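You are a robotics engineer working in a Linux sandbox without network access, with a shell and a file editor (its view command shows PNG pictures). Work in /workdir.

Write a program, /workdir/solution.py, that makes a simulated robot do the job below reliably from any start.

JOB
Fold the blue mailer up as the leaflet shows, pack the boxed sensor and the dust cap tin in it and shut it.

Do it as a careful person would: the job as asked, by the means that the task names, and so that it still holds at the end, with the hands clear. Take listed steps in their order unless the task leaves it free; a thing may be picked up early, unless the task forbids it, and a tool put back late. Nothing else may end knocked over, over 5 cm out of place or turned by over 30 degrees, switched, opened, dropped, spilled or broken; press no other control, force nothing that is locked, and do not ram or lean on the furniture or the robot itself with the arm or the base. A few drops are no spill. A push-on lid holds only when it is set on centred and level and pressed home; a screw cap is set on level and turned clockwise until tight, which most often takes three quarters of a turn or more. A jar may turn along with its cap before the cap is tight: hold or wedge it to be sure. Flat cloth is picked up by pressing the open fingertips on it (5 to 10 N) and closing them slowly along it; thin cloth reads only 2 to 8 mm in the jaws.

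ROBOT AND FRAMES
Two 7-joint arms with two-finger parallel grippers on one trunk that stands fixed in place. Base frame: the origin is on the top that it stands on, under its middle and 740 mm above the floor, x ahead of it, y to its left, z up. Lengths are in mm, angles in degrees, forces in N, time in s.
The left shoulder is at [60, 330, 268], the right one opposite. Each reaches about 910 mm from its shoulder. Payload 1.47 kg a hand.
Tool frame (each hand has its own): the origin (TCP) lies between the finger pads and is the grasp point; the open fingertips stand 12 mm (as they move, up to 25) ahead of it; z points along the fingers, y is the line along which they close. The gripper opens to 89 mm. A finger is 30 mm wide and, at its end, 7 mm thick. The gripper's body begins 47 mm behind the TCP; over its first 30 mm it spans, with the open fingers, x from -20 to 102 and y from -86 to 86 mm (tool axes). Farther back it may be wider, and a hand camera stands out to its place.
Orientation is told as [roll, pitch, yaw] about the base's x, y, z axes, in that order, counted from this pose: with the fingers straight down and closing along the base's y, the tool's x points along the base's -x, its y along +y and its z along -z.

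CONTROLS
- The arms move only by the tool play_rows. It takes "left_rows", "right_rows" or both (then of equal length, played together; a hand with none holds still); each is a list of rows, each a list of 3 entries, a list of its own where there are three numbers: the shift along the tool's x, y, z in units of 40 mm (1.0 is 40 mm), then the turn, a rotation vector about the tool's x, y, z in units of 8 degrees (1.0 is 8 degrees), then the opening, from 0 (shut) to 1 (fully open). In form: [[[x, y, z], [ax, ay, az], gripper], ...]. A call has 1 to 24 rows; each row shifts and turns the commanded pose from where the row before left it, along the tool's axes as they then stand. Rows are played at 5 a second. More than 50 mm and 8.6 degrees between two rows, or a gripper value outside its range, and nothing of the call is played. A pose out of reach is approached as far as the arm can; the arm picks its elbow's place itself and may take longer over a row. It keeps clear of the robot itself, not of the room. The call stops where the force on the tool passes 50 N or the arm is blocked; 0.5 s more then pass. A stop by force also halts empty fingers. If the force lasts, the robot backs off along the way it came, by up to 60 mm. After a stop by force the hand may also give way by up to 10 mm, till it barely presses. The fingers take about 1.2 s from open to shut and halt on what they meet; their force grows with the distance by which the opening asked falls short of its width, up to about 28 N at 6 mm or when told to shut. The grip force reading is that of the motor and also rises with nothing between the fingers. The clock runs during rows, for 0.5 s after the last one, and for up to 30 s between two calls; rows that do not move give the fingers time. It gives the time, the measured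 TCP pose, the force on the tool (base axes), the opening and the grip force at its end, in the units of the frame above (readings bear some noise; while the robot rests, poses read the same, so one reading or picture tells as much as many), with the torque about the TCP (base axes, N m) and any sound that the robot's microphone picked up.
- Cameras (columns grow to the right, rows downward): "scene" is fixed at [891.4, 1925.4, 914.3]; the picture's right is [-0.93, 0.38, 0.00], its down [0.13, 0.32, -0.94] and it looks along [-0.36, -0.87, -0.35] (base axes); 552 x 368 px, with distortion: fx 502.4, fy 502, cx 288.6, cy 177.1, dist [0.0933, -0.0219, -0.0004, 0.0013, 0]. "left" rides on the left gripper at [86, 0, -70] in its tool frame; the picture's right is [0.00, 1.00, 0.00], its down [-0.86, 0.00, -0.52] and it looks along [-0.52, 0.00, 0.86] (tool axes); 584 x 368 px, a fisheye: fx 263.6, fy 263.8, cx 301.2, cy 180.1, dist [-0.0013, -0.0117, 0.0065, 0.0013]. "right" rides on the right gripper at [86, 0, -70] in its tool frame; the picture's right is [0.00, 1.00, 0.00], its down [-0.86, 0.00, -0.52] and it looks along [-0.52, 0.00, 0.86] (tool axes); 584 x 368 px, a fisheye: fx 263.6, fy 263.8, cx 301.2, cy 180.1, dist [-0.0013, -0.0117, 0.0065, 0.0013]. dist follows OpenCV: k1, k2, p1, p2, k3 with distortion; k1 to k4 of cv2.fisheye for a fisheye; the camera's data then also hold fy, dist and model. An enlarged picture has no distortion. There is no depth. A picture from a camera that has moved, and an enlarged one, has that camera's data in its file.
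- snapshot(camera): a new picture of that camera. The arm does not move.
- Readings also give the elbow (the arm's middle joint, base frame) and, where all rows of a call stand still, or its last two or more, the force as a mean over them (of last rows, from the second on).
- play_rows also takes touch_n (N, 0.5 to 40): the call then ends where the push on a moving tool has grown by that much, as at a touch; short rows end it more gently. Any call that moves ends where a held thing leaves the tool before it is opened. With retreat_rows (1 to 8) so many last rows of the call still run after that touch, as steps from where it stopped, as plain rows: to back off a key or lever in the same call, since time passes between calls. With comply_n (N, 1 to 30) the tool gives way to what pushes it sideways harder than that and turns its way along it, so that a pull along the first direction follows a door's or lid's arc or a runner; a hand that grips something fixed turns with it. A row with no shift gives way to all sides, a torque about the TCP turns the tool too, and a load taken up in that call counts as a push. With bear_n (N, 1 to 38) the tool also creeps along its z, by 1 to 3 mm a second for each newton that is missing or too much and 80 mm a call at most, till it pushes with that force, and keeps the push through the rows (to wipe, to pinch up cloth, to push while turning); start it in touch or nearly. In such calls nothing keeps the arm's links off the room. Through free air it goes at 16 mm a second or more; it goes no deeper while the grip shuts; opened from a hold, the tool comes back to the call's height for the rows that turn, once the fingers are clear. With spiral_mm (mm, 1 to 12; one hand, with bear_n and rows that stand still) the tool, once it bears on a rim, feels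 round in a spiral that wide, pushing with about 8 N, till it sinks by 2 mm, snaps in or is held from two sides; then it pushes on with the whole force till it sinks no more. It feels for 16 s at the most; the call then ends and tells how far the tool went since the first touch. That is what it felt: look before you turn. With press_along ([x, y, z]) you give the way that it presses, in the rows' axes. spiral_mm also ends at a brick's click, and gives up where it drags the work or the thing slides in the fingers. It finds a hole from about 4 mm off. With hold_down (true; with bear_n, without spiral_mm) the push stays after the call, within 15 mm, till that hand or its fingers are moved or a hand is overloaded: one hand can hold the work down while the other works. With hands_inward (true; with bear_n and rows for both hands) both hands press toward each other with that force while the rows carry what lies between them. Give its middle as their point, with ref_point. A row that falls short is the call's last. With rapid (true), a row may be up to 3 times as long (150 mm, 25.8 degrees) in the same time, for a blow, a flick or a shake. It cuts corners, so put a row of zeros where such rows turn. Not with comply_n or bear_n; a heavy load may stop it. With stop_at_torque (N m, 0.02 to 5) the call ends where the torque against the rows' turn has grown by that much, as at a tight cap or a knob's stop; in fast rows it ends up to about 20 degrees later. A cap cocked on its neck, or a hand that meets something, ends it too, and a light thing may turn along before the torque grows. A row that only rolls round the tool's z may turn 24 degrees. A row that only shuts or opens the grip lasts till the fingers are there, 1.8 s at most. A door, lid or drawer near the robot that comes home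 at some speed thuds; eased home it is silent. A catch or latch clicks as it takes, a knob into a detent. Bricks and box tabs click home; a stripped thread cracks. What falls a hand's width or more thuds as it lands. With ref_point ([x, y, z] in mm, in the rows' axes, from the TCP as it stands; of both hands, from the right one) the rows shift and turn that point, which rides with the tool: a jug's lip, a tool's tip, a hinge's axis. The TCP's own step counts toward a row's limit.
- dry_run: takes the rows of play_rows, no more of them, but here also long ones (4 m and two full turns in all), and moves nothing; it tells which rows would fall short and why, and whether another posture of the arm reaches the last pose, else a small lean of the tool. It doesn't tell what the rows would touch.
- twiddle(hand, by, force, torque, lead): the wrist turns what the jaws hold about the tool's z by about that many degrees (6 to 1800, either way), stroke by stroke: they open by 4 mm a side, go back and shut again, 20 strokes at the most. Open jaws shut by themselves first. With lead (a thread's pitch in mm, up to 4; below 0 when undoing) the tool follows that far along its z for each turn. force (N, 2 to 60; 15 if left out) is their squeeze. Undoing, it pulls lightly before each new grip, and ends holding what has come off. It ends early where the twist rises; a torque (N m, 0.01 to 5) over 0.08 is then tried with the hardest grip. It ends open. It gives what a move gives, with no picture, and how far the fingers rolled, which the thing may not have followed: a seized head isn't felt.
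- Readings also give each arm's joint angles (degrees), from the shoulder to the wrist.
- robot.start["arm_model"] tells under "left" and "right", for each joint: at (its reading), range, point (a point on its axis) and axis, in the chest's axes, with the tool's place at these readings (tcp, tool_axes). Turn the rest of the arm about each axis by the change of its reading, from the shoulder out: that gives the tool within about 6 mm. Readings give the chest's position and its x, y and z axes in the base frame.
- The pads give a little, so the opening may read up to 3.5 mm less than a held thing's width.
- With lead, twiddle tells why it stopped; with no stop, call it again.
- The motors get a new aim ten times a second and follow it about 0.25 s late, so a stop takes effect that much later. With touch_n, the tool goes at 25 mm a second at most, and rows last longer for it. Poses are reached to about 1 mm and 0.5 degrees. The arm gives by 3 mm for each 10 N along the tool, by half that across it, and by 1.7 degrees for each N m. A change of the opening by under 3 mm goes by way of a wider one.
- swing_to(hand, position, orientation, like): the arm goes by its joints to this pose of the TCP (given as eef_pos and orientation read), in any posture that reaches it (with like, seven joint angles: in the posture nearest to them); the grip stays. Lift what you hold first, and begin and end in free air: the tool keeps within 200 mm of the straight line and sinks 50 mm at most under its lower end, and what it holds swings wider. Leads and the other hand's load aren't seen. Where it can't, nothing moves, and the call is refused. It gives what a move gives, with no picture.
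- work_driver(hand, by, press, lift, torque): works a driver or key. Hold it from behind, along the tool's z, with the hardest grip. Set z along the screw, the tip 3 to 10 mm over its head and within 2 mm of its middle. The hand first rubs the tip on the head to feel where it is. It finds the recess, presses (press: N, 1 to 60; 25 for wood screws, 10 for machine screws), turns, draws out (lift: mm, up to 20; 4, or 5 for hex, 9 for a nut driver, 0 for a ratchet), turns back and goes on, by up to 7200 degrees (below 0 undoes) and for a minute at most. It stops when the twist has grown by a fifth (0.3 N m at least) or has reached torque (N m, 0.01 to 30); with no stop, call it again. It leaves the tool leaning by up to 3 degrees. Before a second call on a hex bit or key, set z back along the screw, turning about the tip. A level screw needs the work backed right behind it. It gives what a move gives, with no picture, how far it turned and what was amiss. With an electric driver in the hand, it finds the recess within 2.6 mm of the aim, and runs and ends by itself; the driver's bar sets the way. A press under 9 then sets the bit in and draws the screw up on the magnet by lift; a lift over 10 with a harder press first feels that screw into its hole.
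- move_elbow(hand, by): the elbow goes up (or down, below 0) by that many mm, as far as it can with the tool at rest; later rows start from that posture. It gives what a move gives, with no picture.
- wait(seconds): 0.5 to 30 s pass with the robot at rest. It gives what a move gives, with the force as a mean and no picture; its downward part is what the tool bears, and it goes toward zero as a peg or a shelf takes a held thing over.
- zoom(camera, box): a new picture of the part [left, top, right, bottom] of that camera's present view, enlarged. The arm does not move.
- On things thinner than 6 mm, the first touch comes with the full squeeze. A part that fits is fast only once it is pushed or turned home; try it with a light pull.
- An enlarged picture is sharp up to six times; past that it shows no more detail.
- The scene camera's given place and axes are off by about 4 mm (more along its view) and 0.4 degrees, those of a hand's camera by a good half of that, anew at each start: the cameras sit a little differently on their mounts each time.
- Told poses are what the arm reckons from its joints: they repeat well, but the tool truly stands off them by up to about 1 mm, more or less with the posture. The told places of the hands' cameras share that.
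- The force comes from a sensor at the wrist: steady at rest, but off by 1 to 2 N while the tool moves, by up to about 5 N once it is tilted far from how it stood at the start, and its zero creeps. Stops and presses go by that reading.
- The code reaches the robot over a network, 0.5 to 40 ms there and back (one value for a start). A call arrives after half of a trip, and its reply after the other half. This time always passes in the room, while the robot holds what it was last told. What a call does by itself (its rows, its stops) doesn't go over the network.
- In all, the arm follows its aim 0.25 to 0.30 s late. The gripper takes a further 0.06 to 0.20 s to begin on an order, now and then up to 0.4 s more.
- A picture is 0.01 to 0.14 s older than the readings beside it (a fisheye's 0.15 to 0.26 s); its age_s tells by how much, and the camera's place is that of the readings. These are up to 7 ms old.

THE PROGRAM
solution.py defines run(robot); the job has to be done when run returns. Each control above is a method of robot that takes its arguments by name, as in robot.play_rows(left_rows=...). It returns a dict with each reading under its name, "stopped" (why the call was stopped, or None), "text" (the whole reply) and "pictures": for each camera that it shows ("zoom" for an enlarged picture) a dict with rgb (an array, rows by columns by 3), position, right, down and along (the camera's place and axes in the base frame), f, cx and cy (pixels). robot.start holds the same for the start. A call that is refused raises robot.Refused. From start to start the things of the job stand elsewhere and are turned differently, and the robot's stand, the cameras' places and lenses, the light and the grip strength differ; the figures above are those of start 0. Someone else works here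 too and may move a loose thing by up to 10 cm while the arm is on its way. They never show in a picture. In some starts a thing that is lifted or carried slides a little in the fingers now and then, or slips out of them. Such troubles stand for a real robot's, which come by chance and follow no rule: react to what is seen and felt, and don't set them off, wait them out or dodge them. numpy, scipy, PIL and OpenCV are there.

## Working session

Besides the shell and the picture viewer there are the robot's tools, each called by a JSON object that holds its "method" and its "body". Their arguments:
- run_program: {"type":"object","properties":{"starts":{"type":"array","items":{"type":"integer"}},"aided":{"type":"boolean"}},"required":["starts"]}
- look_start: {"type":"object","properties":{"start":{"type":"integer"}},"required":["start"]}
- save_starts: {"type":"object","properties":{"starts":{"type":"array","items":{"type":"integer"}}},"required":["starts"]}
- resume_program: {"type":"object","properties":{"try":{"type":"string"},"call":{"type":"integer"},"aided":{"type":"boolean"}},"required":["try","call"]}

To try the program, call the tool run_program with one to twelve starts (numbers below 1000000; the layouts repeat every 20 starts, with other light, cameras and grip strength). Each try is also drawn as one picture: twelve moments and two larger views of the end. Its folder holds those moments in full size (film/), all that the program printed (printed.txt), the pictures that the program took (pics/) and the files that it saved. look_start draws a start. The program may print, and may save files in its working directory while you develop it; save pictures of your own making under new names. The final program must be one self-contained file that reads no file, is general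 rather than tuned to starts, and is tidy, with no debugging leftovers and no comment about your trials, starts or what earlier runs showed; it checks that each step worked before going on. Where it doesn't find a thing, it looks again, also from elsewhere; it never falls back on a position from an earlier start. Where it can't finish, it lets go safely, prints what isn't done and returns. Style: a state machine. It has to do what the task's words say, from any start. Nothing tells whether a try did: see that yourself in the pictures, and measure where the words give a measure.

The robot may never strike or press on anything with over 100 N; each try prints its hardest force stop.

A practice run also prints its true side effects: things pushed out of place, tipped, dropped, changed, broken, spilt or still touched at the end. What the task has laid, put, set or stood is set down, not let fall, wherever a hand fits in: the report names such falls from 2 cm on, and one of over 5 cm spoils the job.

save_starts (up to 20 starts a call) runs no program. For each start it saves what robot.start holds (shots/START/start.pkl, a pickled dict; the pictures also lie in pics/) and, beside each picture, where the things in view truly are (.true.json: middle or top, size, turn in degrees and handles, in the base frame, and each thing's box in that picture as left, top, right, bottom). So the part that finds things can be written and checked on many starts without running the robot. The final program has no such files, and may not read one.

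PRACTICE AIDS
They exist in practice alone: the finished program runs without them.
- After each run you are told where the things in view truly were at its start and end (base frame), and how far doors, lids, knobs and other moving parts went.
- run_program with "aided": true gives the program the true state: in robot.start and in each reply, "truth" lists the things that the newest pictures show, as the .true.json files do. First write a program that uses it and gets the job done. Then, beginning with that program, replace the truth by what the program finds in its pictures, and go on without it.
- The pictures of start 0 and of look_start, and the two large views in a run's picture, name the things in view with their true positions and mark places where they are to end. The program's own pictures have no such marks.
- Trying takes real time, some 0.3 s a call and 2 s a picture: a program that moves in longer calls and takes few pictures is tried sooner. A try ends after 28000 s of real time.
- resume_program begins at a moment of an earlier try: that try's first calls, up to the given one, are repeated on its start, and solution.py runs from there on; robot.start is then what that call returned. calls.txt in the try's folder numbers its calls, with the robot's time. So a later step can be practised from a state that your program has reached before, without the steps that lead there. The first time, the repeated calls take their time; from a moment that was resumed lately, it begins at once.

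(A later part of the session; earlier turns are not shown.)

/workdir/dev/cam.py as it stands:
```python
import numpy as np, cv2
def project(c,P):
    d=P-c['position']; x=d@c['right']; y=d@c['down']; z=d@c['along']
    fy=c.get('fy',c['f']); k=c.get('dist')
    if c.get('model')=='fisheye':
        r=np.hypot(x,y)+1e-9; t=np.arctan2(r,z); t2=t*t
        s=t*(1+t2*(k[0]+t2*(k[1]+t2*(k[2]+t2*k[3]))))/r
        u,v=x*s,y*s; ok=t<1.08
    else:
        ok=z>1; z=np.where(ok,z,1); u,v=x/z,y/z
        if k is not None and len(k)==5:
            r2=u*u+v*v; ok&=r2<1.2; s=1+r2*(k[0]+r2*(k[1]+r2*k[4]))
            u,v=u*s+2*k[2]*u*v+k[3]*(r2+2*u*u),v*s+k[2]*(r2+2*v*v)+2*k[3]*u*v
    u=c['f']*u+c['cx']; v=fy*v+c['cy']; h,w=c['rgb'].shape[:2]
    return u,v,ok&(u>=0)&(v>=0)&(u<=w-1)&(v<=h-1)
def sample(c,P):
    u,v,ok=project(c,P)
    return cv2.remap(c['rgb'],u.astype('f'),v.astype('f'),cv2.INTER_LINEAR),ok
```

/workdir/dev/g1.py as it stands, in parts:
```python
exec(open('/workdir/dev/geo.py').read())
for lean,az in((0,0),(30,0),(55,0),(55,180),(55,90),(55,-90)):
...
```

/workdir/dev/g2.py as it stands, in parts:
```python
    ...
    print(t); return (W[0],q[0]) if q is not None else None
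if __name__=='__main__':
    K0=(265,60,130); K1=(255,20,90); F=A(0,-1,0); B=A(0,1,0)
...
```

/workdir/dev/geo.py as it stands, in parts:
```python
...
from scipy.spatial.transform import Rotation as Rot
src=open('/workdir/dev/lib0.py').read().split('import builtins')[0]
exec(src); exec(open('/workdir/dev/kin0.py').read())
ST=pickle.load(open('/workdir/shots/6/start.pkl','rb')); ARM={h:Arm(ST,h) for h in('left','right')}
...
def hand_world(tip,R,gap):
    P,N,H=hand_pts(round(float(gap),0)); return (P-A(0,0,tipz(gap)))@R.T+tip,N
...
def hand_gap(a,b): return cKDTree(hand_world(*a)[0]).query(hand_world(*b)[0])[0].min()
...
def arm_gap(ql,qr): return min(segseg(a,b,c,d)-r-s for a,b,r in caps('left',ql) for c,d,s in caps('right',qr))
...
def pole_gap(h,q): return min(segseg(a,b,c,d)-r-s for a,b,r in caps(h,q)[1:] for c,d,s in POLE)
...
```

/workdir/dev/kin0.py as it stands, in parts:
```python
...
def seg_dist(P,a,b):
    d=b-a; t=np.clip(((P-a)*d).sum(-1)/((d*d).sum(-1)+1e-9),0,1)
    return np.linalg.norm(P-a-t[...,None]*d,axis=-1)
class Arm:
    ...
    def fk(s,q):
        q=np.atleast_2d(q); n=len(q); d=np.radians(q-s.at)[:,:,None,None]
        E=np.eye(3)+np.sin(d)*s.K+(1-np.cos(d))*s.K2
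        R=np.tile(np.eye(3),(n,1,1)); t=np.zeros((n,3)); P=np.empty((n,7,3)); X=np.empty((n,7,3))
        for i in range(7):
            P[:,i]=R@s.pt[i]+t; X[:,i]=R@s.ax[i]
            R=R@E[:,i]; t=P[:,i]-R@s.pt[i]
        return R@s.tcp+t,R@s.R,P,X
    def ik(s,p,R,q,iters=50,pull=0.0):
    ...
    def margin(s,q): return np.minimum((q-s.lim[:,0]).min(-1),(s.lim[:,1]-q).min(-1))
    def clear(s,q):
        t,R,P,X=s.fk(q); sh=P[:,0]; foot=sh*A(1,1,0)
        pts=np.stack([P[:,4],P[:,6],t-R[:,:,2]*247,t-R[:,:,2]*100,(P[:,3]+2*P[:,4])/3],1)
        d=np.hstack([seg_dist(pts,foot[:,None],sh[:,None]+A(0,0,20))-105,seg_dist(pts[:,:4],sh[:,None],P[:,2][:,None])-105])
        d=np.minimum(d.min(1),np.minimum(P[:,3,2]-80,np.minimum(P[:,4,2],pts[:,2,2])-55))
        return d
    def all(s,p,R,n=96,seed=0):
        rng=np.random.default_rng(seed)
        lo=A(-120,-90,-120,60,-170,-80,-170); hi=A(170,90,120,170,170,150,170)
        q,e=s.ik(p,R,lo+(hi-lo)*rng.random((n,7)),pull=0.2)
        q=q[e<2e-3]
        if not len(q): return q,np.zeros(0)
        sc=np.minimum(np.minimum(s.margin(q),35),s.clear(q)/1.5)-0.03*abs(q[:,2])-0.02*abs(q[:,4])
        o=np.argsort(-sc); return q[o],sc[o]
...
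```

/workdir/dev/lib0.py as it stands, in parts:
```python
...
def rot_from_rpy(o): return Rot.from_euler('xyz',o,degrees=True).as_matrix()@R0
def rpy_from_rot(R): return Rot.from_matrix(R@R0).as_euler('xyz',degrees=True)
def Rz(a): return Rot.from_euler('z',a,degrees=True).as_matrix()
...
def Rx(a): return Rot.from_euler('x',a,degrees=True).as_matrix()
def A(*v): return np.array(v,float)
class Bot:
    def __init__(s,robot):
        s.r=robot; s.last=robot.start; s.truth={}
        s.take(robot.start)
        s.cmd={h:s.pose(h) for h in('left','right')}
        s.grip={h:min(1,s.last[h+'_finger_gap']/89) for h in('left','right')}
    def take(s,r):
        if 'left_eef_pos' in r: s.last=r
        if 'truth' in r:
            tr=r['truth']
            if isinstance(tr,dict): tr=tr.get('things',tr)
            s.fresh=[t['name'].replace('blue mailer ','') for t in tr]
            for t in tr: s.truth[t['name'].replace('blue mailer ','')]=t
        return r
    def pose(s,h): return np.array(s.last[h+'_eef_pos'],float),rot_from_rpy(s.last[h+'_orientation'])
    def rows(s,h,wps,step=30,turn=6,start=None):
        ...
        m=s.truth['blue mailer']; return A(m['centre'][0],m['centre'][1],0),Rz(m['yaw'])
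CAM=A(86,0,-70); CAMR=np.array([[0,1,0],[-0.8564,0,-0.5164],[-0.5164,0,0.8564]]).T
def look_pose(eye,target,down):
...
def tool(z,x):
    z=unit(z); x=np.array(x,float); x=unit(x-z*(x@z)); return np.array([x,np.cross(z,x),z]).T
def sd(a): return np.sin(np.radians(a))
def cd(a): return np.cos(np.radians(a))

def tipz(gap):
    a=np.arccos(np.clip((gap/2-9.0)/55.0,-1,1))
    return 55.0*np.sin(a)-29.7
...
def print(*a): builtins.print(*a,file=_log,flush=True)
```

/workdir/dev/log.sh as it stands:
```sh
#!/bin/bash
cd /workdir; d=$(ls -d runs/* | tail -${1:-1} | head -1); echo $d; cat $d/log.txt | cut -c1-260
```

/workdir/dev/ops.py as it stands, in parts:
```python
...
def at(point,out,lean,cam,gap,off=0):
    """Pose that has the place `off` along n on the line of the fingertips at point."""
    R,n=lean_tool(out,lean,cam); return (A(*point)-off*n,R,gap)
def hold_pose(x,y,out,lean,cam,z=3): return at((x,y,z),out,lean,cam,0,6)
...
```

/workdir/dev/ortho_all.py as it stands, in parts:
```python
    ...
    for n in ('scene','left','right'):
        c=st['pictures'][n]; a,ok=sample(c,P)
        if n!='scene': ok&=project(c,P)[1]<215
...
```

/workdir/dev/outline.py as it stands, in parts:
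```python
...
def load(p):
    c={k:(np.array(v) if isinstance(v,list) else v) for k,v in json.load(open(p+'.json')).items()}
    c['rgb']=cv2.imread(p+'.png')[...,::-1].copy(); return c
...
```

```bash
cd /workdir && cat > dev/core.py <<'E'
import numpy as np, cv2, time
from scipy.spatial.transform import Rotation as Rot
np.set_printoptions(precision=1,suppress=True,linewidth=200)
exec_placeholder=None
E
python3 - <<'E'
lib=open('/workdir/dev/lib0.py').read()
head=lib.split('class Bot:')[0]; mid=lib[lib.index('CAM=A(86'):]
core=head+'import cv2\n'+mid+open('/workdir/dev/kin0.py').read()+open('/workdir/dev/cam.py').read()+'''
def tcp_of(w): return w[0]-w[1][:,2]*tipz(w[2])
def between(a,b,step,turn):
    rv=Rot.from_matrix(a[1].T@b[1]).as_rotvec(degrees=True)
    n=max(1,int(np.ceil(max(np.linalg.norm(b[0]-a[0])/step,np.linalg.norm(rv)/turn,abs(b[2]-a[2])/12)-1e-6)))
    return [(a[0]+(b[0]-a[0])*k/n,a[1]@Rot.from_rotvec(rv*k/n,degrees=True).as_matrix(),a[2]+(b[2]-a[2])*k/n) for k in range(1,n+1)]
def dense(P,step,turn): return [w for a,b in zip(P,P[1:]) for w in between(a,b,step,turn)]
def shifted(w,d,gap=None): return (w[0]+A(*d),w[1],w[2] if gap is None else gap)
def raised(w,z): return (A(w[0][0],w[0][1],z),w[1],w[2])
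POLE=[(A(0,0,0),A(0,0,60),47),(A(-10,0,110),A(-60,0,110),55),(A(-40,0,100),A(-200,0,900),20)]
class Hand:
    def __init__(s,job,name):
        s.job=job; s.name=name; s.arm=Arm(job.robot.start,name); s.gap=min(88.8,s.read('finger_gap')); s.sync()
    def read(s,k): return np.array(s.job.last[s.name+'_'+k],float)
    def sync(s): s.tcp=s.read('eef_pos'); s.R=rot_from_rpy(s.read('orientation'))
    @property
    def pose(s): return (s.tcp+s.R[:,2]*tipz(s.gap),s.R,s.gap)
    @property
    def actual(s):
        R=rot_from_rpy(s.read('orientation')); g=float(s.read('finger_gap')); return (s.read('eef_pos')+R[:,2]*tipz(g),R,g)
    def play(s,rows,**kw):
        r=s.job.take(s.job.robot.play_rows(**{s.name+'_rows':rows},**kw))
        if r['stopped'] or 'out of reach' in r['text']: print('   !!',s.name,r['stopped'],r['text'][:200] if not r['stopped'] else '')
        if r['stopped'] or 'bear_n' in kw or 'out of reach' in r['text']: s.sync()
        return r
    def move(s,P,step=35,turn=7,rest=0,**kw):
        W=dense([s.pose]+list(P),step,turn); W+=[W[-1]]*rest; last=W[-1][2]
        for i in range(0,len(W),24):
            rows=[]
            for w in W[i:i+24]:
                if abs(w[2]-s.gap)>=4 and abs(w[2]-last)>=4 or w[2]==last: s.gap=w[2]
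                t=tcp_of((w[0],w[1],s.gap))
                rows.append([(s.R.T@(t-s.tcp)/40).tolist(),(Rot.from_matrix(s.R.T@w[1]).as_rotvec(degrees=True)/8).tolist(),float(np.clip(s.gap/88.8,0,1))])
                s.tcp,s.R=t,w[1]
            r=s.play(rows,**kw)
            if r['stopped']: break
        return r
    def still(s,n,**kw): return s.play([[[0,0,0],[0,0,0],float(s.gap/88.8)]]*n,**kw)
    def bear(s,f,n=6,**kw): return s.still(n,bear_n=f,press_along=(s.R.T@A(0,0,-1)).tolist(),**kw)
    def track(s,P,q):
        Q=[]; S=np.full(len(q),99.)
        for w in P:
            q1,e=s.arm.ik(tcp_of(w),w[1],q,iters=12,pull=0.1); Q.append(q1)
            J=s.arm.fk(q1)[2]; pts=np.stack([J[:,4],J[:,6],(J[:,3]+J[:,4])/2,J[:,3]],1)
            pole=np.min([seg_dist(pts,a,b).min(1)-r-45 for a,b,r in POLE],0)
            S=np.minimum(S,np.where((e<5e-3)&(abs(q1-q).max(1)<50),np.min([s.arm.margin(q1),s.arm.clear(q1)+10,pole],0),-99)); q=q1
        return S,np.array(Q)
    def plan(s,P):
        P=[P[0]]+dense(P,90,20); m=len(P)//2
        q=s.arm.all(tcp_of(P[m]),P[m][1],n=48)[0]
        if not len(q): return -99,None
        keep=[0]
        for i in range(1,len(q)):
            if abs(q[keep]-q[i]).max(1).min()>25 and len(keep)<8: keep.append(i)
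        q=q[keep]; S1,Q=s.track(P[m::-1],q); S2=s.track(P[m:],q)[0]
        S=np.minimum(np.minimum(S1,S2),30)-0.04*abs(q[:,2])-0.01*abs(Q[-1]-s.read('joint angles')).max(1); i=np.argmax(S)
        return S[i],Q[-1][i]
    def swing(s,w,q):
        if abs(w[2]-s.gap)>1: s.move([(s.pose[0],s.R,w[2])])
        s.job.take(s.job.robot.swing_to(hand=s.name,position=tcp_of(w).tolist(),orientation=rpy_from_rot(w[1]).tolist(),like=q.tolist()))
        s.tcp,s.R=tcp_of(w),w[1]
    def go(s,P,z):
        """Over the start of path P at height z, in a posture from which all of P is reached."""
        top=raised(P[0],max(z,P[0][0][2])); sc,q=s.plan([top]+list(P))
        if s.pose[0][2]<z: s.move([raised(s.pose,z)],step=45)
        S,Q=s.track(dense([s.pose,top]+list(P),90,20),s.read('joint angles')[None])
        print('  go',s.name,'plan',round(sc),'direct',round(S[0]),q)
        if S[0]>min(sc,25)-6: s.move([top],step=45,turn=8.4)
        else: s.swing(top,q)
    def show(s,tag):
        j=s.job; M=j.M; a=s.actual
        print(f"[{tag}] t{j.last['t']} {s.name} tip{M.T@(a[0]-j.c)} e{M.T@(a[0]-s.pose[0])} F{-M.T@s.read('force')} gap{a[2]} q{s.read('joint angles').round()}")
SHORT={'front wall':'front','back wall':'back','lid':'lid'}
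class Job:
    def __init__(s,robot):
        s.robot=robot; s.truth={}; s.fresh=[]; s.take(robot.start); s.L=Hand(s,'left'); s.R=Hand(s,'right'); s.shots=[]; s.c=A(230,50,0); s.M=np.eye(3)
        if 'blue mailer' in s.truth: s.fix()
    def take(s,r):
        if 'left_eef_pos' in r: s.last=r
        if 'truth' in r:
            tr=r['truth']; tr=tr.get('things',tr) if isinstance(tr,dict) else tr
            s.fresh=[t['name'].replace('blue mailer ','') for t in tr]
            for t in tr: s.truth[t['name'].replace('blue mailer ','')]=t
        return r
    def fix(s):
        m=s.truth['blue mailer']; s.c=A(m['centre'][0],m['centre'][1],0); s.M=Rz(m['yaw'])
    def W(s,P): return [(s.c+s.M@p,s.M@R,g) for p,R,g in P]
    def peek(s,tag,fix=False,size=260):
        c=s.robot.start['pictures'].get('scene') if not hasattr(s,'scene') else s.scene
        if c is None: c=s.scene=s.take(s.robot.snapshot(camera='scene'))['pictures']['scene']
        p=s.c+s.M@A(0,20,70); u,v,_=project(c,p); r=size*c['f']/np.linalg.norm(p-c['position'])
        z=s.take(s.robot.zoom(camera='scene',box=[int(max(0,u-r)),int(max(0,v-r)),int(min(551,u+r)),int(min(367,v+r))]))['pictures']['zoom']['rgb']
        im=cv2.resize(z,(440,440),interpolation=cv2.INTER_AREA); cv2.putText(im,tag,(4,18),0,0.6,(255,255,0),2); s.shots.append(im)
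        n=min(4,len(s.shots)); T=s.shots+[im*0]*(-len(s.shots)%n); cv2.imwrite('sheet.png',np.vstack([np.hstack(T[i:i+n]) for i in range(0,len(T),n)])[...,::-1])
        m=s.truth.get('blue mailer',{})
        print(f"<{tag}> t{s.last['t']} box {m.get('centre')} {m.get('yaw')} tilt{m.get('tilt')} "+' '.join(f"{''.join(w[0] for w in n.split())}={s.truth[n]['now']:.0f}" for n in sorted(s.fresh) if abs(s.truth[n].get('now',0))>1.5))
        if fix: s.fix()
'''
open('/workdir/dev/core.py','w').write(core)
E
cat > dev/steps.py <<'E'
FRONT=A(0,-1,0); BACK=A(0,1,0)
def best_cam(j,h,make):
    return max((h.plan(j.W(make(c)))[0],c) for c in(1,-1))[1]
def hold(j,h,make,f=30,z=120):
    P=j.W(make(best_cam(j,h,make))); h.go(P,z); h.move([shifted(P[0],(0,0,4))]); h.bear(f,7,hold_down=True); h.show('hold')
def preload(j,h,w,out,force,tries=3):
    """Slides the pad in from pose w, where it just meets the edge, till it pushes with force."""
    o=j.M@out; d=0; f0=h.read('force')@o; f=0
    for k in range(tries):
        d+=(force-f)*0.75+(1 if k==0 else 0)
        h.move([shifted(w,-o*d)],step=5,rest=2); f=h.read('force')@o-f0; h.show(f'preload {d:.1f} {f:.1f}')
        if f>0.85*force: break
    return d,f
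def front_wall(j,h,g,K):
    X=30; E=lambda u,z,cam,gap=44:at((X,-53.6-u,z),FRONT,5,cam,gap,gap/2)
    cam=max((min(h.plan(j.W([E(66,0,c),E(0,36,c)]))[0],h.plan([(A(K[0],K[1],0)+Rz(K[2])@p,Rz(K[2])@R,g_) for p,R,g_ in [at((X,-53.6-36*cd(a),1.5+36*sd(a)),FRONT,90-a,c,0) for a in(90,145)]])[0]),c) for c in(1,-1))[1]
    hold(j,g,lambda c:[hold_pose(X,25,(-1,0.35,0),38,c)],33)
    P=j.W([E(67,8,cam),E(67,-0.3,cam),E(60.7,-0.3,cam),E(0,36,cam)]); h.go(P,100); h.move(P[:1]); h.move(P[1:2],step=5,rest=2); h.show('down')
    d,f=preload(j,h,P[2],FRONT,14); e=f*0.7; L=60.7; back=d-e
    arc=[E(L*cd(a)-back-e*cd(a),L*sd(a)+2*min(1,a/8)-0.4*e*sd(a)-0.3,cam) for a in(5,10,20,30,40)]
    h.move(j.W(arc+[E(22-back,38,cam),E(8-back,36,cam)]),step=8); h.show('up'); j.peek('pushed')
    w=at((X,-53.6+back,34),FRONT,0,cam,44)
    h.move(j.W([w,(w[0],w[1],0)]),rest=3); h.show('pinch'); j.peek('pinch',True)
    g.move([shifted(g.pose,(0,0,15)),shifted(g.pose,-g.R[:,2]*150+A(0,0,60))]); park(j,g)
    rel=(j.M.T@(h.pose[0]-j.c),j.M.T@h.R,0); print('rel',rel[0])
    c0,y0=j.c.copy(),np.degrees(np.arctan2(j.M[1,0],j.M[0,0])); P=[]
    for t in np.linspace(0,1,6)[1:]:
        j.c=c0+(A(K[0],K[1],0)-c0)*t; j.M=Rz(y0+(K[2]-y0)*t); P+=j.W([shifted(rel,(0,0,1))])
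    h.move(P,step=20,turn=4); h.show('carried'); j.peek('carried')
    def turned(a): Q=Rx(90-a); hinge=A(0,rel[0][1],1.5); return (hinge+Q@(rel[0]-hinge),Q@rel[1],0)
    h.move(j.W([turned(a) for a in range(97,147,7)]),rest=8); h.show('over'); j.peek('over')
    h.move(j.W([turned(a) for a in range(139,89,-7)])); h.show('back')
    h.move([shifted(h.pose,(0,0,0),36)],rest=1); h.move([shifted(h.pose,(0,0,70))]); j.peek('front free',True)
def park(j,h):
    s=1 if h is j.L else -1
    h.go([(A(330,330*s,250),tool((0,0,-1),(1,0,0)),h.gap)],250)
def back_wall(j,h,g):
    X=40; L=217.4; E=lambda a,r,lean,cam,dz=0:at((X,53.6+r*cd(a),r*sd(a)+dz),BACK,lean,cam,44,22)
    hold(j,g,lambda c:[hold_pose(165,-15,(1,-1.6,0),30,c)],33)
    path=lambda cam:[E(0,L+6,5,cam,8),E(0,L+6,5,cam,-0.3),E(0,L,5,cam,-0.3),E(45,L,5,cam),E(90,195,5,cam),E(150,195,30,cam)]
    cam=best_cam(j,h,path); P=j.W(path(cam)); h.go(P,100); h.move(P[:1]); h.move(P[1:2],step=5,rest=2); h.show('down')
    d,f=preload(j,h,P[2],BACK,6)
    h.move(j.W([E(a,L-d,5,cam,2) for a in(2,5,10,15)]),step=10); h.show('15'); j.peek('back 15')
    h.move(j.W([E(a,L-d-k,5,cam,2) for a,k in((22,0),(30,1),(40,2))]),step=15); h.show('40'); j.peek('back 40')
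    h.move(j.W([E(50,207,5,cam),E(65,200,5,cam),E(80,195,5,cam),E(95,195,10,cam)]),step=25); h.show('95'); j.peek('back 95')
    h.move(j.W([E(a,195,l,cam) for a,l in((110,15),(125,22),(140,30),(152,30))]),step=25,rest=8); h.show('152'); j.peek('back 152')
    h.move(j.W([E(a,195,l,cam) for a,l in((140,30),(125,22),(110,15),(95,10),(80,5),(65,5))]),step=35); h.move([shifted(h.pose,(0,0,90))]); j.peek('back free',True)
E
cat > dev/e10.py <<'E'
def run(robot):
    j=Job(robot); j.peek('start',True)
    front_wall(j,j.L,j.R,(265,70,138))
    back_wall(j,j.R,j.L)
E
cat > dev/mk.sh <<'E'
cd /workdir; cat dev/core.py dev/ops.py dev/steps.py dev/$1.py > solution.py; python3 -m py_compile solution.py
E
cat > dev/fake.py <<'E'
# dev-only kinematic stand-in: runs solution.py, reports reach and clearances
import sys,builtins,os
exec(open('/workdir/dev/geo.py').read())
class Fake:
    class Refused(Exception): pass
    def __init__(s,n):
        import json,glob
        s.start=pickle.load(open(f'/workdir/shots/{n}/start.pkl','rb')); s.t=0; s.tr=[]
        for f in glob.glob(f'/workdir/shots/{n}/pics/*.true.json'):
            d=json.load(open(f)); s.tr+=d['things'] if isinstance(d,dict) else d
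        s.start['truth']=s.tr; s.arm={h:Arm(s.start,h) for h in('left','right')}
        s.q={h:np.array(s.start[h+'_joint angles']) for h in s.arm}; s.g={h:88.8 for h in s.arm}
        s.p={h:(np.array(s.start[h+'_eef_pos']),rot_from_rpy(s.start[h+'_orientation'])) for h in s.arm}; s.n=0
    def reply(s,**k):
        s.n+=1; r={'t':round(s.t,1),'stopped':None,'text':'',**k}
        for h in s.arm: r.update({h+'_eef_pos':s.p[h][0].tolist(),h+'_orientation':rpy_from_rot(s.p[h][1]).tolist(),h+'_force':[0,0,0],h+'_torque':[0,0,0],h+'_finger_gap':s.g[h],h+'_joint angles':s.q[h].tolist(),h+'_grasp_force':0})
        return r
    def pose(s,h): p,R=s.p[h]; return (p+R[:,2]*tipz(s.g[h]),R,s.g[h])
    def check(s,h,e,W):
        q=s.q[h]; v={'ik':-e*1000+8,'lim':s.arm[h].margin(q)-3,'self':s.arm[h].clear(q[None])[0]+10,'pole':pole_gap(h,q),'arms':arm_gap(s.q['left'],s.q['right'])-10,'table':hand_world(*s.pose(h))[0][:,2].min()+2}
        if np.linalg.norm(s.p['left'][0]-s.p['right'][0])<300: v['hands']=hand_gap(s.pose('left'),s.pose('right'))-8
        for k in v:
            if v[k]<min(0,W.get(k,0)): W[k]=round(float(v[k]))
    def play_rows(s,left_rows=None,right_rows=None,**kw):
        W={}
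        for h,rows in(('left',left_rows),('right',right_rows)):
            for d,w,g in rows or []:
                assert len(rows)<=24 and np.linalg.norm(d)*40<=50.01 and np.linalg.norm(w)*8<=8.61,(d,w)
                p,R=s.p[h]; s.p[h]=p,R=p+R@np.array(d)*40,R@Rot.from_rotvec(np.array(w)*8,degrees=True).as_matrix(); s.g[h]=g*88.8
                q,e=s.arm[h].ik(p,R,s.q[h],iters=10,pull=0.05); s.q[h]=q[0]; s.check(h,e[0],W)
        s.t+=0.5+0.2*len(left_rows or right_rows)
        if W: builtins.print('WARN call',s.n,'t',round(s.t),'left' if left_rows else 'right',W,[f.name for f in __import__('traceback').extract_stack()[2:-1]][-4:])
        return s.reply()
    def swing_to(s,hand,position,orientation,like):
        s.p[hand]=np.array(position),rot_from_rpy(orientation); s.t+=1+abs(np.array(like)-s.q[hand]).max()/40; s.q[hand]=np.array(like); return s.reply()
    def wait(s,seconds): s.t+=seconds; return s.reply()
    def snapshot(s,camera): return s.reply(pictures={camera:s.start['pictures'][camera]})
    def zoom(s,camera,box): return s.reply(pictures={'zoom':s.start['pictures'][camera]})
if __name__=='__main__':
    os.chdir('/tmp'); G={}; exec(open('/workdir/solution.py').read(),G); G['Job'].fix_=G['Job'].fix
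    def fix(j):
        if not hasattr(j,'done'): j.done=1; j.fix_()
    G['Job'].fix=fix; r=Fake(int(sys.argv[1])); G['run'](r); builtins.print('t',r.t,'calls',r.n)
E
sh dev/mk.sh e10 && time python3 dev/fake.py 0 && grep go /tmp/log.txt
```

```text
WARN call 11 t 25 left {'hands': -3} ['front_wall', 'preload', 'move', 'play']
WARN call 12 t 28 left {'hands': -8, 'arms': -4} ['front_wall', 'move', 'play']
WARN call 14 t 30 left {'arms': -3, 'hands': -7} ['front_wall', 'move', 'play']
WARN call 16 t 32 right {'arms': -8, 'hands': -7} ['front_wall', 'move', 'play']
WARN call 30 t 54 left {'lim': 0} ['back_wall', 'hold', 'move', 'play']
WARN call 31 t 56 left {'lim': 0} ['hold', 'bear', 'still', 'play']
WARN call 45 t 78 right {'hands': 0} ['back_wall', 'move', 'play']
t 82.27178847970842 calls 50
  go right plan 26 direct 7 [  93.9    8.3  -45.9  141.7 -101.3  -38.   -35.1]
  go left plan 25 direct -99 [-44.4  44.4 103.5 141.5 134.6 -59.7  36.5]
  go right plan 28 direct -99 [ 10.4 -42.5  -7.8 144.6  -5.4  77.7   5.8]
  go left plan 0 direct -99 [ 90.7 -70.6 -43.5 169.2 149.4 -50.2  68.3]
  go right plan 15 direct 2 [   1.7  -47.1   64.5  151.9 -130.4  -58.4   71.3]
real	0m3.930s
user	0m3.927s
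sys	0m0.116s
```

```bash
cd /workdir && python3 - <<'E'
s=open('dev/steps.py').read()
s=s.replace("""def hold(j,h,make,f=30,z=120):
    P=j.W(make(best_cam(j,h,make)));""","""def hold(j,h,make,f=30,z=120,cam=None):
    P=j.W(make(cam or best_cam(j,h,make)));""")
s=s.replace("[hold_pose(X,25,(-1,0.35,0),38,c)],33)","[hold_pose(X,27,(-1,0.45,0),40,c)],33,cam=-1)")
s=s.replace("hold_pose(165,-15,(1,-1.6,0),30,c)","hold_pose(160,-25,(1,-1.6,0),30,c)")
s+='''
def shift_item(j,h,name,to):
    t=j.truth[name]; c=A(*t['centre']); width=t['size'][1]; z=c[2]-t['size'][2]/2+4
    def path(a,b): 
        G=lambda p,yaw,zz,gap:(A(p[0],p[1],zz),Rz(yaw)@tool((0,0,-1),(1,0,0)),gap)
        return [G(c,a,z+40,78),G(c,a,z,78),G(c,a,z,width-6),G(c,a,z+35,width-6),G(to,b,z+35,width-6),G(to,b,4,width-6),G(to,b,4,72),G(to,b,70,72)]
    yaws=[t['yaw'],t['yaw']+180] if width!=t['size'][0] else range(0,360,45)
    P=max((path(a,b) for a in yaws for b in(0,180)),key=lambda P:h.plan(P)[0])
    h.go(P,100); h.move(P[:2]); h.move(P[2:3],rest=2); h.show('grip'); h.move(P[3:5]); h.move(P[5:6],step=15); h.move(P[6:])
'''
open('dev/steps.py','w').write(s)
f=open('dev/fake.py').read()
f=f.replace("G['Job'].fix=fix;","G['Job'].fix=fix; G['preload']=lambda j,h,w,out,force,**k:(force*0.75,force);")
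open('dev/fake.py','w').write(f)
E
cat > dev/e10.py <<'E'
def run(robot):
    j=Job(robot); j.peek('start',True)
    shift_item(j,j.R,'dust cap tin',(240,-400)); shift_item(j,j.R,'boxed sensor',(250,-320))
    front_wall(j,j.L,j.R,(265,40,138))
    back_wall(j,j.R,j.L)
E
sh dev/mk.sh e10 && time python3 dev/fake.py 0 && grep go /tmp/log.txt
```

```text
WARN call 23 t 46 left {'hands': -6} ['front_wall', 'move', 'play']
WARN call 25 t 48 left {'hands': -6} ['front_wall', 'move', 'play']
WARN call 27 t 50 right {'hands': -1} ['front_wall', 'move', 'play']
WARN call 39 t 68 left {'lim': -2} ['hold', 'go', 'move', 'play']
t 93.52714471567457 calls 57
  go right plan 13 direct -99 [ -62.2  -30.    48.3  156.5 -150.2  -48.6 -128.9]
  go right plan 12 direct 16 [106.  -28.5 -55.2 153.1 148.5 -48.6 117.4]
  go right plan 27 direct 23 [ -25.6   14.9   77.   145.5 -109.   -17.9  -30.4]
  go left plan 25 direct -99 [-44.4  44.4 103.5 141.5 134.6 -59.7  36.5]
  go right plan 28 direct -99 [ 10.4 -42.5  -7.8 144.6  -5.4  77.7   5.8]
  go left plan 2 direct 6 [ 99.8 -66.7 -45.3 166.8 144.5 -46.8  76.9]
  go right plan 14 direct 3 [  11.5  -44.1   56.1  156.5 -136.5  -54.9 -104.8]
real	0m6.126s
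user	0m6.190s
sys	0m0.112s
```

```bash
cd /workdir && python3 - <<'E'
s=open('dev/steps.py').read()
a=s.index("    h.move(j.W(arc+"); b=s.index("    g.move([shifted(g.pose,(0,0,15))")
s=s[:a]+'''    w=at((X,-53.6+back-34*cd(70),1.5+34*sd(70)),FRONT,20,cam,36)
    h.move(j.W(arc+[w]),step=8); h.show('up'); j.peek('pushed')
    h.move(j.W([(w[0],w[1],0)]),rest=3); h.show('pinch'); j.peek('pinch',True)
'''+s[b:]
s=s.replace("    rel=(j.M.T@(h.pose[0]-j.c),j.M.T@h.R,0); print('rel',rel[0])","    rel=at((X,-53.6,35.5),FRONT,0,cam,0); j.c=h.pose[0]-j.M@A(X,-53.6-34*cd(70),1.5+34*sd(70)); h.move(j.W([rel]))")
open('dev/steps.py','w').write(s)
E
sh dev/mk.sh e10 && time python3 dev/fake.py 0
```

```text
WARN call 40 t 68 left {'lim': -3} ['hold', 'go', 'move', 'play']
t 93.82714471567456 calls 58
real	0m6.132s
user	0m6.269s
sys	0m0.060s
```

{"method": "run_program", "body": {"starts": [0], "aided": true}}

```text
start 0: the program crashed; ended at 87 s after 43 calls; force stops 1, the hardest at 54 N; side effects: none; picture: runs/016_start0/film.png
truly, at the start (base frame, mm): blue mailer middle [199.0, 81.0, 2.0], turned 126.0 degrees; boxed sensor middle [225.0, -218.0, 10.0], turned -41.0 degrees; blue mailer inside top [196.0, 79.0, 3.0], turned 126.0 degrees; dust cap tin middle [240.0, -320.0, 9.0], turned -59.0 degrees; blue mailer left front ear middle [330.0, 42.0, 2.0], turned to -0.0 degrees (shut 90.0, open 0.0); blue mailer left wall top middle [289.0, -42.0, 2.0], turned to 0.0 degrees (shut 90.0, open 0.0); blue mailer left outer wall middle [269.0, -15.0, 2.0], turned to -0.0 degrees (shut 90.0, open 0.0); blue mailer left inner wall middle [309.0, -69.0, 2.0], turned to 0.0 degrees (shut 90.0, open 0.0); blue mailer front wall middle [267.0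, 131.0, 2.0], turned to 0.0 degrees (shut 90.0, open 0.0); blue mailer left back ear middle [196.0, -55.0, 2.0], turned to 0.0 degrees (shut 90.0, open 0.0); blue mailer back wall middle [131.0, 32.0, 2.0], turned to -0.0 degrees (shut 90.0, open 0.0); blue mailer right front ear middle [202.0, 218.0, 2.0], turned to -0.0 degrees (shut 90.0, open 0.0); blue mailer right outer wall middle [129.0, 178.0, 2.0], turned to -0.0 degrees (shut 90.0, open 0.0); blue mailer left lid wing middle [123.0, -97.0, 2.0], turned to 0.0 degrees (shut 90.0, open 0.0); blue mailer right wall top middle [110.0, 205.0, 2.0], turned to 0.0 degrees (shut 90.0, open 0.0); blue mailer lid middle [65.0, -16.0, 2.0], turned to -0.0 degrees (shut 90.0, open 0.0)
truly, at the end (base frame, mm): blue mailer middle [191.0, 79.0, 2.0], turned 126.0 degrees; boxed sensor middle [250.0, -320.0, 10.0], turned 1.0 degrees; blue mailer inside top [188.0, 76.0, 3.0], turned 126.0 degrees; dust cap tin middle [239.0, -400.0, 9.0], turned -149.0 degrees; blue mailer front wall middle [258.0, 127.0, 11.0], turned to 19.2 degrees (shut 90.0, open 0.0); blue mailer left front ear middle [321.0, 38.0, 11.0], turned to -0.0 degrees (shut 90.0, open 0.0); blue mailer left outer wall middle [261.0, -18.0, 2.0], turned to 0.2 degrees (shut 90.0, open 0.0); blue mailer right front ear middle [193.0, 214.0, 11.0], turned to 0.0 degrees (shut 90.0, open 0.0); blue mailer left wall top middle [281.0, -45.0, 2.0], turned to -0.2 degrees (shut 90.0, open 0.0); blue mailer back wall middle [123.0, 29.0, 2.0], turned to 0.2 degrees (shut 90.0, open 0.0); blue mailer left inner wall middle [301.0, -72.0, 2.0], turned to -0.2 degrees (shut 90.0, open 0.0); blue mailer right outer wall middle [122.0, 175.0, 2.0], turned to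 0.4 degrees (shut 90.0, open 0.0); blue mailer left back ear middle [188.0, -58.0, 2.0], turned to 0.4 degrees (shut 90.0, open 0.0); blue mailer right wall top middle [102.0, 202.0, 2.0], turned to -0.0 degrees (shut 90.0, open 0.0); blue mailer right back ear middle [61.0, 118.0, 2.0], turned to 0.0 degrees (shut 90.0, open 0.0); blue mailer right inner wall middle [82.0, 229.0, 2.0], turned to -0.0 degrees (shut 90.0, open 0.0)
truly, parts that move: blue mailer left front ear turns from 90 (shut) to 0 (open) degrees: -0 at the start, -0 to -0 on the way, -0 at the end; blue mailer left wall top turns from 90 (shut) to 0 (open) degrees: 0 at the start, -0.2 to 0 on the way, -0.2 at the end; blue mailer left outer wall turns from 90 (shut) to 0 (open) degrees: -0 at the start, -0 to 0.3 on the way, 0.2 at the end; blue mailer left inner wall turns from 90 (shut) to 0 (open) degrees: 0 at the start, -0.2 to 0 on the way, -0.2 at the end; blue mailer front wall turns from 90 (shut) to 0 (open) degrees: 0 at the start, 0 to 32.1 on the way, 19.2 at the end; blue mailer left back ear turns from 90 (shut) to 0 (open) degrees: 0 at the start, 0 to 0.4 on the way, 0.4 at the end; blue mailer back wall turns from 90 (shut) to 0 (open) degrees: -0 at the start, -0 to 0.2 on the way, 0.2 at the end; blue mailer right front ear turns from 90 (shut) to 0 (open) degrees: -0 at the start, -0 to -0 on the way, 0 at the end
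Traceback (most recent call last):
  File "solution.py", line 279, in run
    back_wall(j,j.R,j.L)
    ~~~~~~~~~^^^^^^^^^^^
  File "solution.py", line 257, in back_wall
    hold(j,g,lambda c:[hold_pose(160,-25,(1,-1.6,0),30,c)],33)
    ~~~~^^^^^^^^^^^^^^^^^^^^^^^^^^^^^^^^^^^^^^^^^^^^^^^^^^^^^^
  File "solution.py", line 223, in hold
    P=j.W(make(cam or best_cam(j,h,make))); h.go(P,z); h.move([shifted(P[0],(0,0,4))]); h.bear(f,7,hold_down=True); h.show('hold')
                                            ~~~~^^^^^
  File "solution.py", line 166, in go
    else: s.swing(top,q)
          ~~~~~~~^^^^^^^
  File "solution.py", line 157, in swing
    s.job.take(s.job.robot.swing_to(hand=s.name,position=tcp_of(w).tolist(),orientation=rpy_from_rot(w[1]).tolist(),like=q.tolist()))
               ~~~~~~~~~~~~~~~~~~~~^^^^^^^^^^^^^^^^^^^^^^^^^^^^^^^^^^^^^^^^^^^^^^^^^^^^^^^^^^^^^^^^^^^^^^^^^^^^^^^^^^^^^^^^^^^^^^^^^
Refused: it found no way there; nothing moved
```

```bash
cd /workdir; sh dev/log.sh
```

```text
runs/016_start0
<start> t0.0 box [199.0, 81.0, 2.0] 126.0 tilt0 
  go right plan 13 direct -99 [ -62.2  -30.    48.3  156.5 -150.2  -48.6 -128.9]
[grip] t12.4 right tip[-348.6  202.9    5. ] e[-0.1  0.3  0.5] F[-0.1  0.1  0.1] gap49.7 q[ -90.  -12.   82.  160. -151.  -25. -125.]
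  go right plan 12 direct 16 [106.  -28.5 -55.2 153.1 148.5 -48.6 117.4]
[grip] t26.5 right tip[-257.3  155.     5. ] e[-0.1  0.3  1. ] F[-0.2  0.   0.8] gap51.6 q[ -68.  -21.   87.  159. -134.  -31.   18.]
  go right plan 27 direct 25 [ -25.6   14.9   77.   145.5 -109.   -17.9  -30.4]
[hold] t40.6 right tip[34.7 25.4  5. ] e[0. 0. 0.] F[  5.8  -7.2 -32.5] gap0.0 q[  31.   28.   23.  158.  -35.  -37. -108.]
  go left plan 25 direct -99 [-44.4  44.4 103.5 141.5 134.6 -59.7  36.5]
[down] t48.8 left tip[ 30.1 -98.9   2.4] e[ 0.1 -0.2  0.8] F[-0.  -0.2 -1.5] gap43.6 q[-30.  40.  82. 147. 123. -43.  44.]
[preload 11.5 20.3] t50.5 left tip[ 30.5 -90.4   2.8] e[ 0.5 -9.5  1.2] F[-0.1 20.1 -0.5] gap47.6 q[-27.  38.  81. 148. 123. -42.  47.]
[up] t53.9 left tip[ 29.8 -81.5  39.4] e[ -0.2 -13.5   6. ] F[ -4.6  28.8 -14.8] gap41.2 q[-42.  53.  89. 142. 132. -52.  30.]
<pushed> t53.9 box [197.0, 81.0, 2.0] 126.0 tilt0 fw=32
   !! left stopped in row 3 (left hand): the force on the tool passed its limit at 54 N (the readings are from after the stop); the commanded pose is now the measured one 
[pinch] t64.8 left tip[ 29.5 -85.4  44. ] e[ 0.   0.1 -0.4] F[ 0.1 -0.1  0.3] gap6.0 q[-42.  53.  90. 141. 132. -53.  29.]
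<pinch> t64.8 box [191.0, 79.0, 2.0] 126.0 tilt0 fw=19
  go right plan 28 direct -99 [ 10.4 -42.5  -7.8 144.6  -5.4  77.7   5.8]
[carried] t74.6 left tip[ 29.1 -54.3  37.1] e[-0.9 -0.7  0.6] F[-0.  -0.1  0.2] gap0.0 q[-13.  37.  76. 133. 130. -49.  56.]
<carried> t74.6 box [191.0, 79.0, 2.0] 126.0 tilt0 fw=19
[over] t78.5 left tip[ 29.2 -25.8  21.8] e[-0.8 -0.4  1.2] F[-1.2 -0.7 -0.6] gap0.0 q[ 57.  59.  34. 109. 120. -88.  91.]
<over> t78.5 box [191.0, 79.0, 2.0] 126.0 tilt0 fw=19
[back] t80.8 left tip[ 29.1 -53.8  36.8] e[-0.9 -0.2  1.3] F[-0.2 -0.6 -0.3] gap0.0 q[ -3.  25.  61. 131. 146. -41.  40.]
<front free> t84.2 box [191.0, 79.0, 2.0] 126.0 tilt0 fw=19
  go left plan -6 direct -99 [  -6.9  -29.    -7.5  171.3 -155.5  -58.   128.2]
```

```bash
cd /workdir && sed -n 14,30p runs/016_start0/calls.txt | tr '\n' ';'; python3 - <<'E'
s=open('dev/steps.py').read()
a=s.index("def preload"); b=s.index("def front_wall")
s=s[:a]+'''def preload(j,h,w,out,force,tries=4):
    """Slides the pad in from pose w, where it just meets the edge, till it pushes with force."""
    o=j.M@out; d=0; f0=h.read('force')@o; f=0
    for k in range(tries):
        d+=(force-f)*0.5+(1.5 if k and f<1.5 else 0)
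        h.move([shifted(w,-o*d)],step=5,rest=2); f=h.read('force')@o-f0; h.show(f'preload {d:.1f} {f:.1f}')
        if abs(f-force)<0.15*force+0.7: break
    return d,f
'''+s[b:]
a=s.index("    d,f=preload(j,h,P[2],FRONT"); b=s.index("    h.move(j.W([(w[0],w[1],0)]),rest=3)")
s=s[:a]+'''    d,f=preload(j,h,P[2],FRONT,14); e=f*0.58; L=60.7; back=d-e
    def arc(a,k,slide=0,lean=5):
        r=L-slide; return at((X,-53.6-(r*cd(a)+1.5*sd(a)-back-k*e*cd(a)),r*sd(a)+2*min(1,a/8)-0.5*k*e*sd(a)-0.3),FRONT,lean,cam,44,22)
    for seg in ([arc(5,1),arc(10,1),arc(20,1),arc(30,0.9),arc(40,0.8)],[arc(50,0.7,0,8),arc(58,0.6,0,11)],[arc(65,0.5,2,14)],[arc(72,0.3,8,16)],[arc(75,0,20,15)]):
        h.move(j.W(seg),step=8,rest=2); h.show('arc')
    j.peek('pushed')
    w=at((X,-53.6+back-34*cd(70),1.5+34*sd(70)),FRONT,20,cam,36); h.move(j.W([w]),step=10)
'''+s[b:]
s=s.replace("h.show('pinch'); j.peek('pinch',True)","h.show('pinch'); j.peek('pinch',True)\n    assert h.read('finger_gap')>1 and j.truth['front wall']['now']>50")
s=s.replace("    hold(j,g,lambda c:[hold_pose(X,27","    if not getattr(j,'held',0): hold(j,g,lambda c:[hold_pose(X,27")
open('dev/steps.py','w').write(s)
s=open('dev/core.py').read()
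s=s.replace("s.arm=Arm(job.robot.start,name)","s.arm=Arm(job.robot.start if 'arm_model' in job.robot.start else __import__('pickle').load(open('/workdir/shots/0/start.pkl','rb')),name)")
s=s.replace("        if 'blue mailer' in s.truth: s.fix()","        if 'blue mailer' in s.truth: s.fix()\n        print('keys','arm_model' in robot.start,list(robot.start.get('pictures',[])))")
open('dev/core.py','w').write(s)
E
cat > dev/e10.py <<'E'
def run(robot):
    j=Job(robot); j.peek('start',True); j.held=1; j.R.gap=0
    front_wall(j,j.L,j.R,(265,40,138))
    back_wall(j,j.R,j.L)
E
sh dev/mk.sh e10
```

```text
14 30.5 s play_rows;15 32.1 s play_rows;16 33.8 s play_rows;17 37.2 s play_rows;18 38.6 s play_rows;19 40.6 s play_rows;20 42.0 s play_rows;21 46.2 s swing_to;22 47.4 s play_rows;23 48.8 s play_rows;24 50.5 s play_rows;25 53.9 s play_rows;26 53.9 s zoom;27 64.8 s play_rows;28 64.9 s zoom;29 66.9 s play_rows;30 67.9 s play_rows;
```

{"method": "resume_program", "body": {"try": "016_start0", "call": 21, "aided": true}}

```text
start 0: the program crashed; ended at 69 s after 16 calls; force stops 0; side effects: mailer is still touched; picture: runs/017_start0/film.png
truly, at the start (base frame, mm): blue mailer middle [199.0, 81.0, 2.0], turned 126.0 degrees; boxed sensor middle [225.0, -218.0, 10.0], turned -41.0 degrees; blue mailer inside top [196.0, 79.0, 3.0], turned 126.0 degrees; dust cap tin middle [240.0, -320.0, 9.0], turned -59.0 degrees; blue mailer left front ear middle [330.0, 42.0, 2.0], turned to -0.0 degrees (shut 90.0, open 0.0); blue mailer left wall top middle [289.0, -42.0, 2.0], turned to 0.0 degrees (shut 90.0, open 0.0); blue mailer left outer wall middle [269.0, -15.0, 2.0], turned to -0.0 degrees (shut 90.0, open 0.0); blue mailer left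 inner wall middle [309.0, -69.0, 2.0], turned to 0.0 degrees (shut 90.0, open 0.0); blue mailer front wall middle [267.0, 131.0, 2.0], turned to 0.0 degrees (shut 90.0, open 0.0); blue mailer left back ear middle [196.0, -55.0, 2.0], turned to 0.0 degrees (shut 90.0, open 0.0); blue mailer back wall middle [131.0, 32.0, 2.0], turned to -0.0 degrees (shut 90.0, open 0.0); blue mailer right front ear middle [202.0, 218.0, 2.0], turned to -0.0 degrees (shut 90.0, open 0.0); blue mailer right outer wall middle [129.0, 178.0, 2.0], turned to -0.0 degrees (shut 90.0, open 0.0); blue mailer left lid wing middle [123.0, -97.0, 2.0], turned to 0.0 degrees (shut 90.0, open 0.0); blue mailer right wall top middle [110.0, 205.0, 2.0], turned to 0.0 degrees (shut 90.0, open 0.0); blue mailer lid middle [65.0, -16.0, 2.0], turned to -0.0 degrees (shut 90.0, open 0.0)
truly, at the end (base frame, mm): blue mailer middle [200.0, 83.0, 2.0], turned 126.0 degrees; boxed sensor middle [250.0, -320.0, 10.0], turned 1.0 degrees; blue mailer inside top [196.0, 80.0, 3.0], turned 126.0 degrees; dust cap tin middle [239.0, -400.0, 9.0], turned -149.0 degrees; blue mailer back wall middle [132.0, 33.0, 2.0], turned to 0.0 degrees (shut 90.0, open 0.0); blue mailer front wall middle [267.0, 132.0, 6.0], turned to 9.1 degrees (shut 90.0, open 0.0); blue mailer right front ear middle [202.0, 219.0, 6.0], turned to 0.0 degrees (shut 90.0, open 0.0); blue mailer right back ear middle [69.0, 122.0, 2.0], turned to 0.0 degrees (shut 90.0, open 0.0); blue mailer right outer wall middle [130.0, 179.0, 2.0], turned to 0.0 degrees (shut 90.0, open 0.0); blue mailer lid middle [65.0, -15.0, 2.0], turned to -0.0 degrees (shut 90.0, open 0.0); blue mailer right wall top middle [110.0, 206.0, 2.0], turned to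 -0.0 degrees (shut 90.0, open 0.0); blue mailer left back ear middle [197.0, -53.0, 2.0], turned to 0.0 degrees (shut 90.0, open 0.0); blue mailer left outer wall middle [270.0, -13.0, 2.0], turned to 0.0 degrees (shut 90.0, open 0.0); blue mailer left front ear middle [330.0, 44.0, 6.0], turned to -0.0 degrees (shut 90.0, open 0.0); blue mailer right lid wing middle [6.0, 65.0, 2.0], turned to -0.0 degrees (shut 90.0, open 0.0); blue mailer right inner wall middle [90.0, 233.0, 2.0], turned to -0.0 degrees (shut 90.0, open 0.0)
truly, parts that move: blue mailer left front ear turns from 90 (shut) to 0 (open) degrees: -0 at the start, -0 to -0 on the way, -0 at the end; blue mailer left wall top turns from 90 (shut) to 0 (open) degrees: 0 at the start, 0 to 0 on the way, 0 at the end; blue mailer left outer wall turns from 90 (shut) to 0 (open) degrees: -0 at the start, -0 to -0 on the way, 0 at the end; blue mailer left inner wall turns from 90 (shut) to 0 (open) degrees: 0 at the start, 0 to 0 on the way, 0 at the end; blue mailer front wall turns from 90 (shut) to 0 (open) degrees: 0 at the start, 0 to 9.1 on the way, 9.1 at the end; blue mailer left back ear turns from 90 (shut) to 0 (open) degrees: 0 at the start, 0 to 0 on the way, 0 at the end; blue mailer back wall turns from 90 (shut) to 0 (open) degrees: -0 at the start, -0 to -0 on the way, 0 at the end; blue mailer right front ear turns from 90 (shut) to 0 (open) degrees: -0 at the start, -0 to -0 on the way, 0 at the end
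Traceback (most recent call last):
  File "solution.py", line 282, in run
    front_wall(j,j.L,j.R,(265,40,138))
    ~~~~~~~~~~^^^^^^^^^^^^^^^^^^^^^^^^
  File "solution.py", line 246, in front_wall
    assert h.read('finger_gap')>1 and j.truth['front wall']['now']>50
           ^^^^^^^^^^^^^^^^^^^^^^^^^^^^^^^^^^^^^^^^^^^^^^^^^^^^^^^^^^
AssertionError
```

```bash
cd /workdir; sh dev/log.sh
```

```text
runs/017_start0
keys True []
<start> t46.2 box [200.0, 82.0, 2.0] 126.0 tilt0 
  go left plan 25 direct 20 [ 117.3   26.8  -99.2  140.1 -141.8  -54.8  116.9]
[down] t54.8 left tip[ 30.3 -99.1   2.3] e[ 0.3 -0.4  0.7] F[-1.1 -0.1 -1.9] gap43.6 q[ -34.   67.   89.  150.  104.  -65. -122.]
[preload 7.0 13.0] t56.5 left tip[ 29.8 -91.    2.7] e[-0.2 -5.6  1.1] F[ 0.2 12.9  0.3] gap45.6 q[ -32.   67.   89.  151.  104.  -66. -118.]
[arc] t59.1 left tip[ 29.8 -75.6  40.8] e[-0.2 -0.6  0.1] F[ 0.2  0.2 -0.1] gap43.6 q[ -32.   66.   97.  150.  111.  -69. -119.]
[arc] t60.9 left tip[ 29.8 -64.7  55.5] e[-0.2 -1.1  0.1] F[0.  0.4 0.1] gap43.6 q[ -36.   70.  100.  148.  116.  -69. -124.]
[arc] t62.1 left tip[ 29.7 -58.5  59. ] e[-0.3 -1.1  0.5] F[0.1 0.  0.2] gap43.6 q[ -37.   72.  101.  147.  117.  -69. -126.]
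[arc] t63.2 left tip[ 30.1 -50.3  57.2] e[ 0.1 -0.3  0.4] F[-0.1 -0.1  0.1] gap43.6 q[ -37.   73.  100.  147.  117.  -68. -126.]
[arc] t64.6 left tip[ 30.1 -45.6  46.8] e[ 0.1 -0.7  0.1] F[-0.1  0.1  0.1] gap43.6 q[ -35.   72.   99.  148.  115.  -67. -124.]
<pushed> t64.6 box [200.0, 83.0, 2.0] 126.0 tilt0 fw=9
[pinch] t68.7 left tip[ 29.8 -66.3  33.9] e[-0.2 -0.5  0.4] F[0.1 0.3 0.2] gap0.0 q[ -41.   78.   95.  145.  115.  -68. -133.]
<pinch> t68.7 box [200.0, 83.0, 2.0] 126.0 tilt0 fw=9
```

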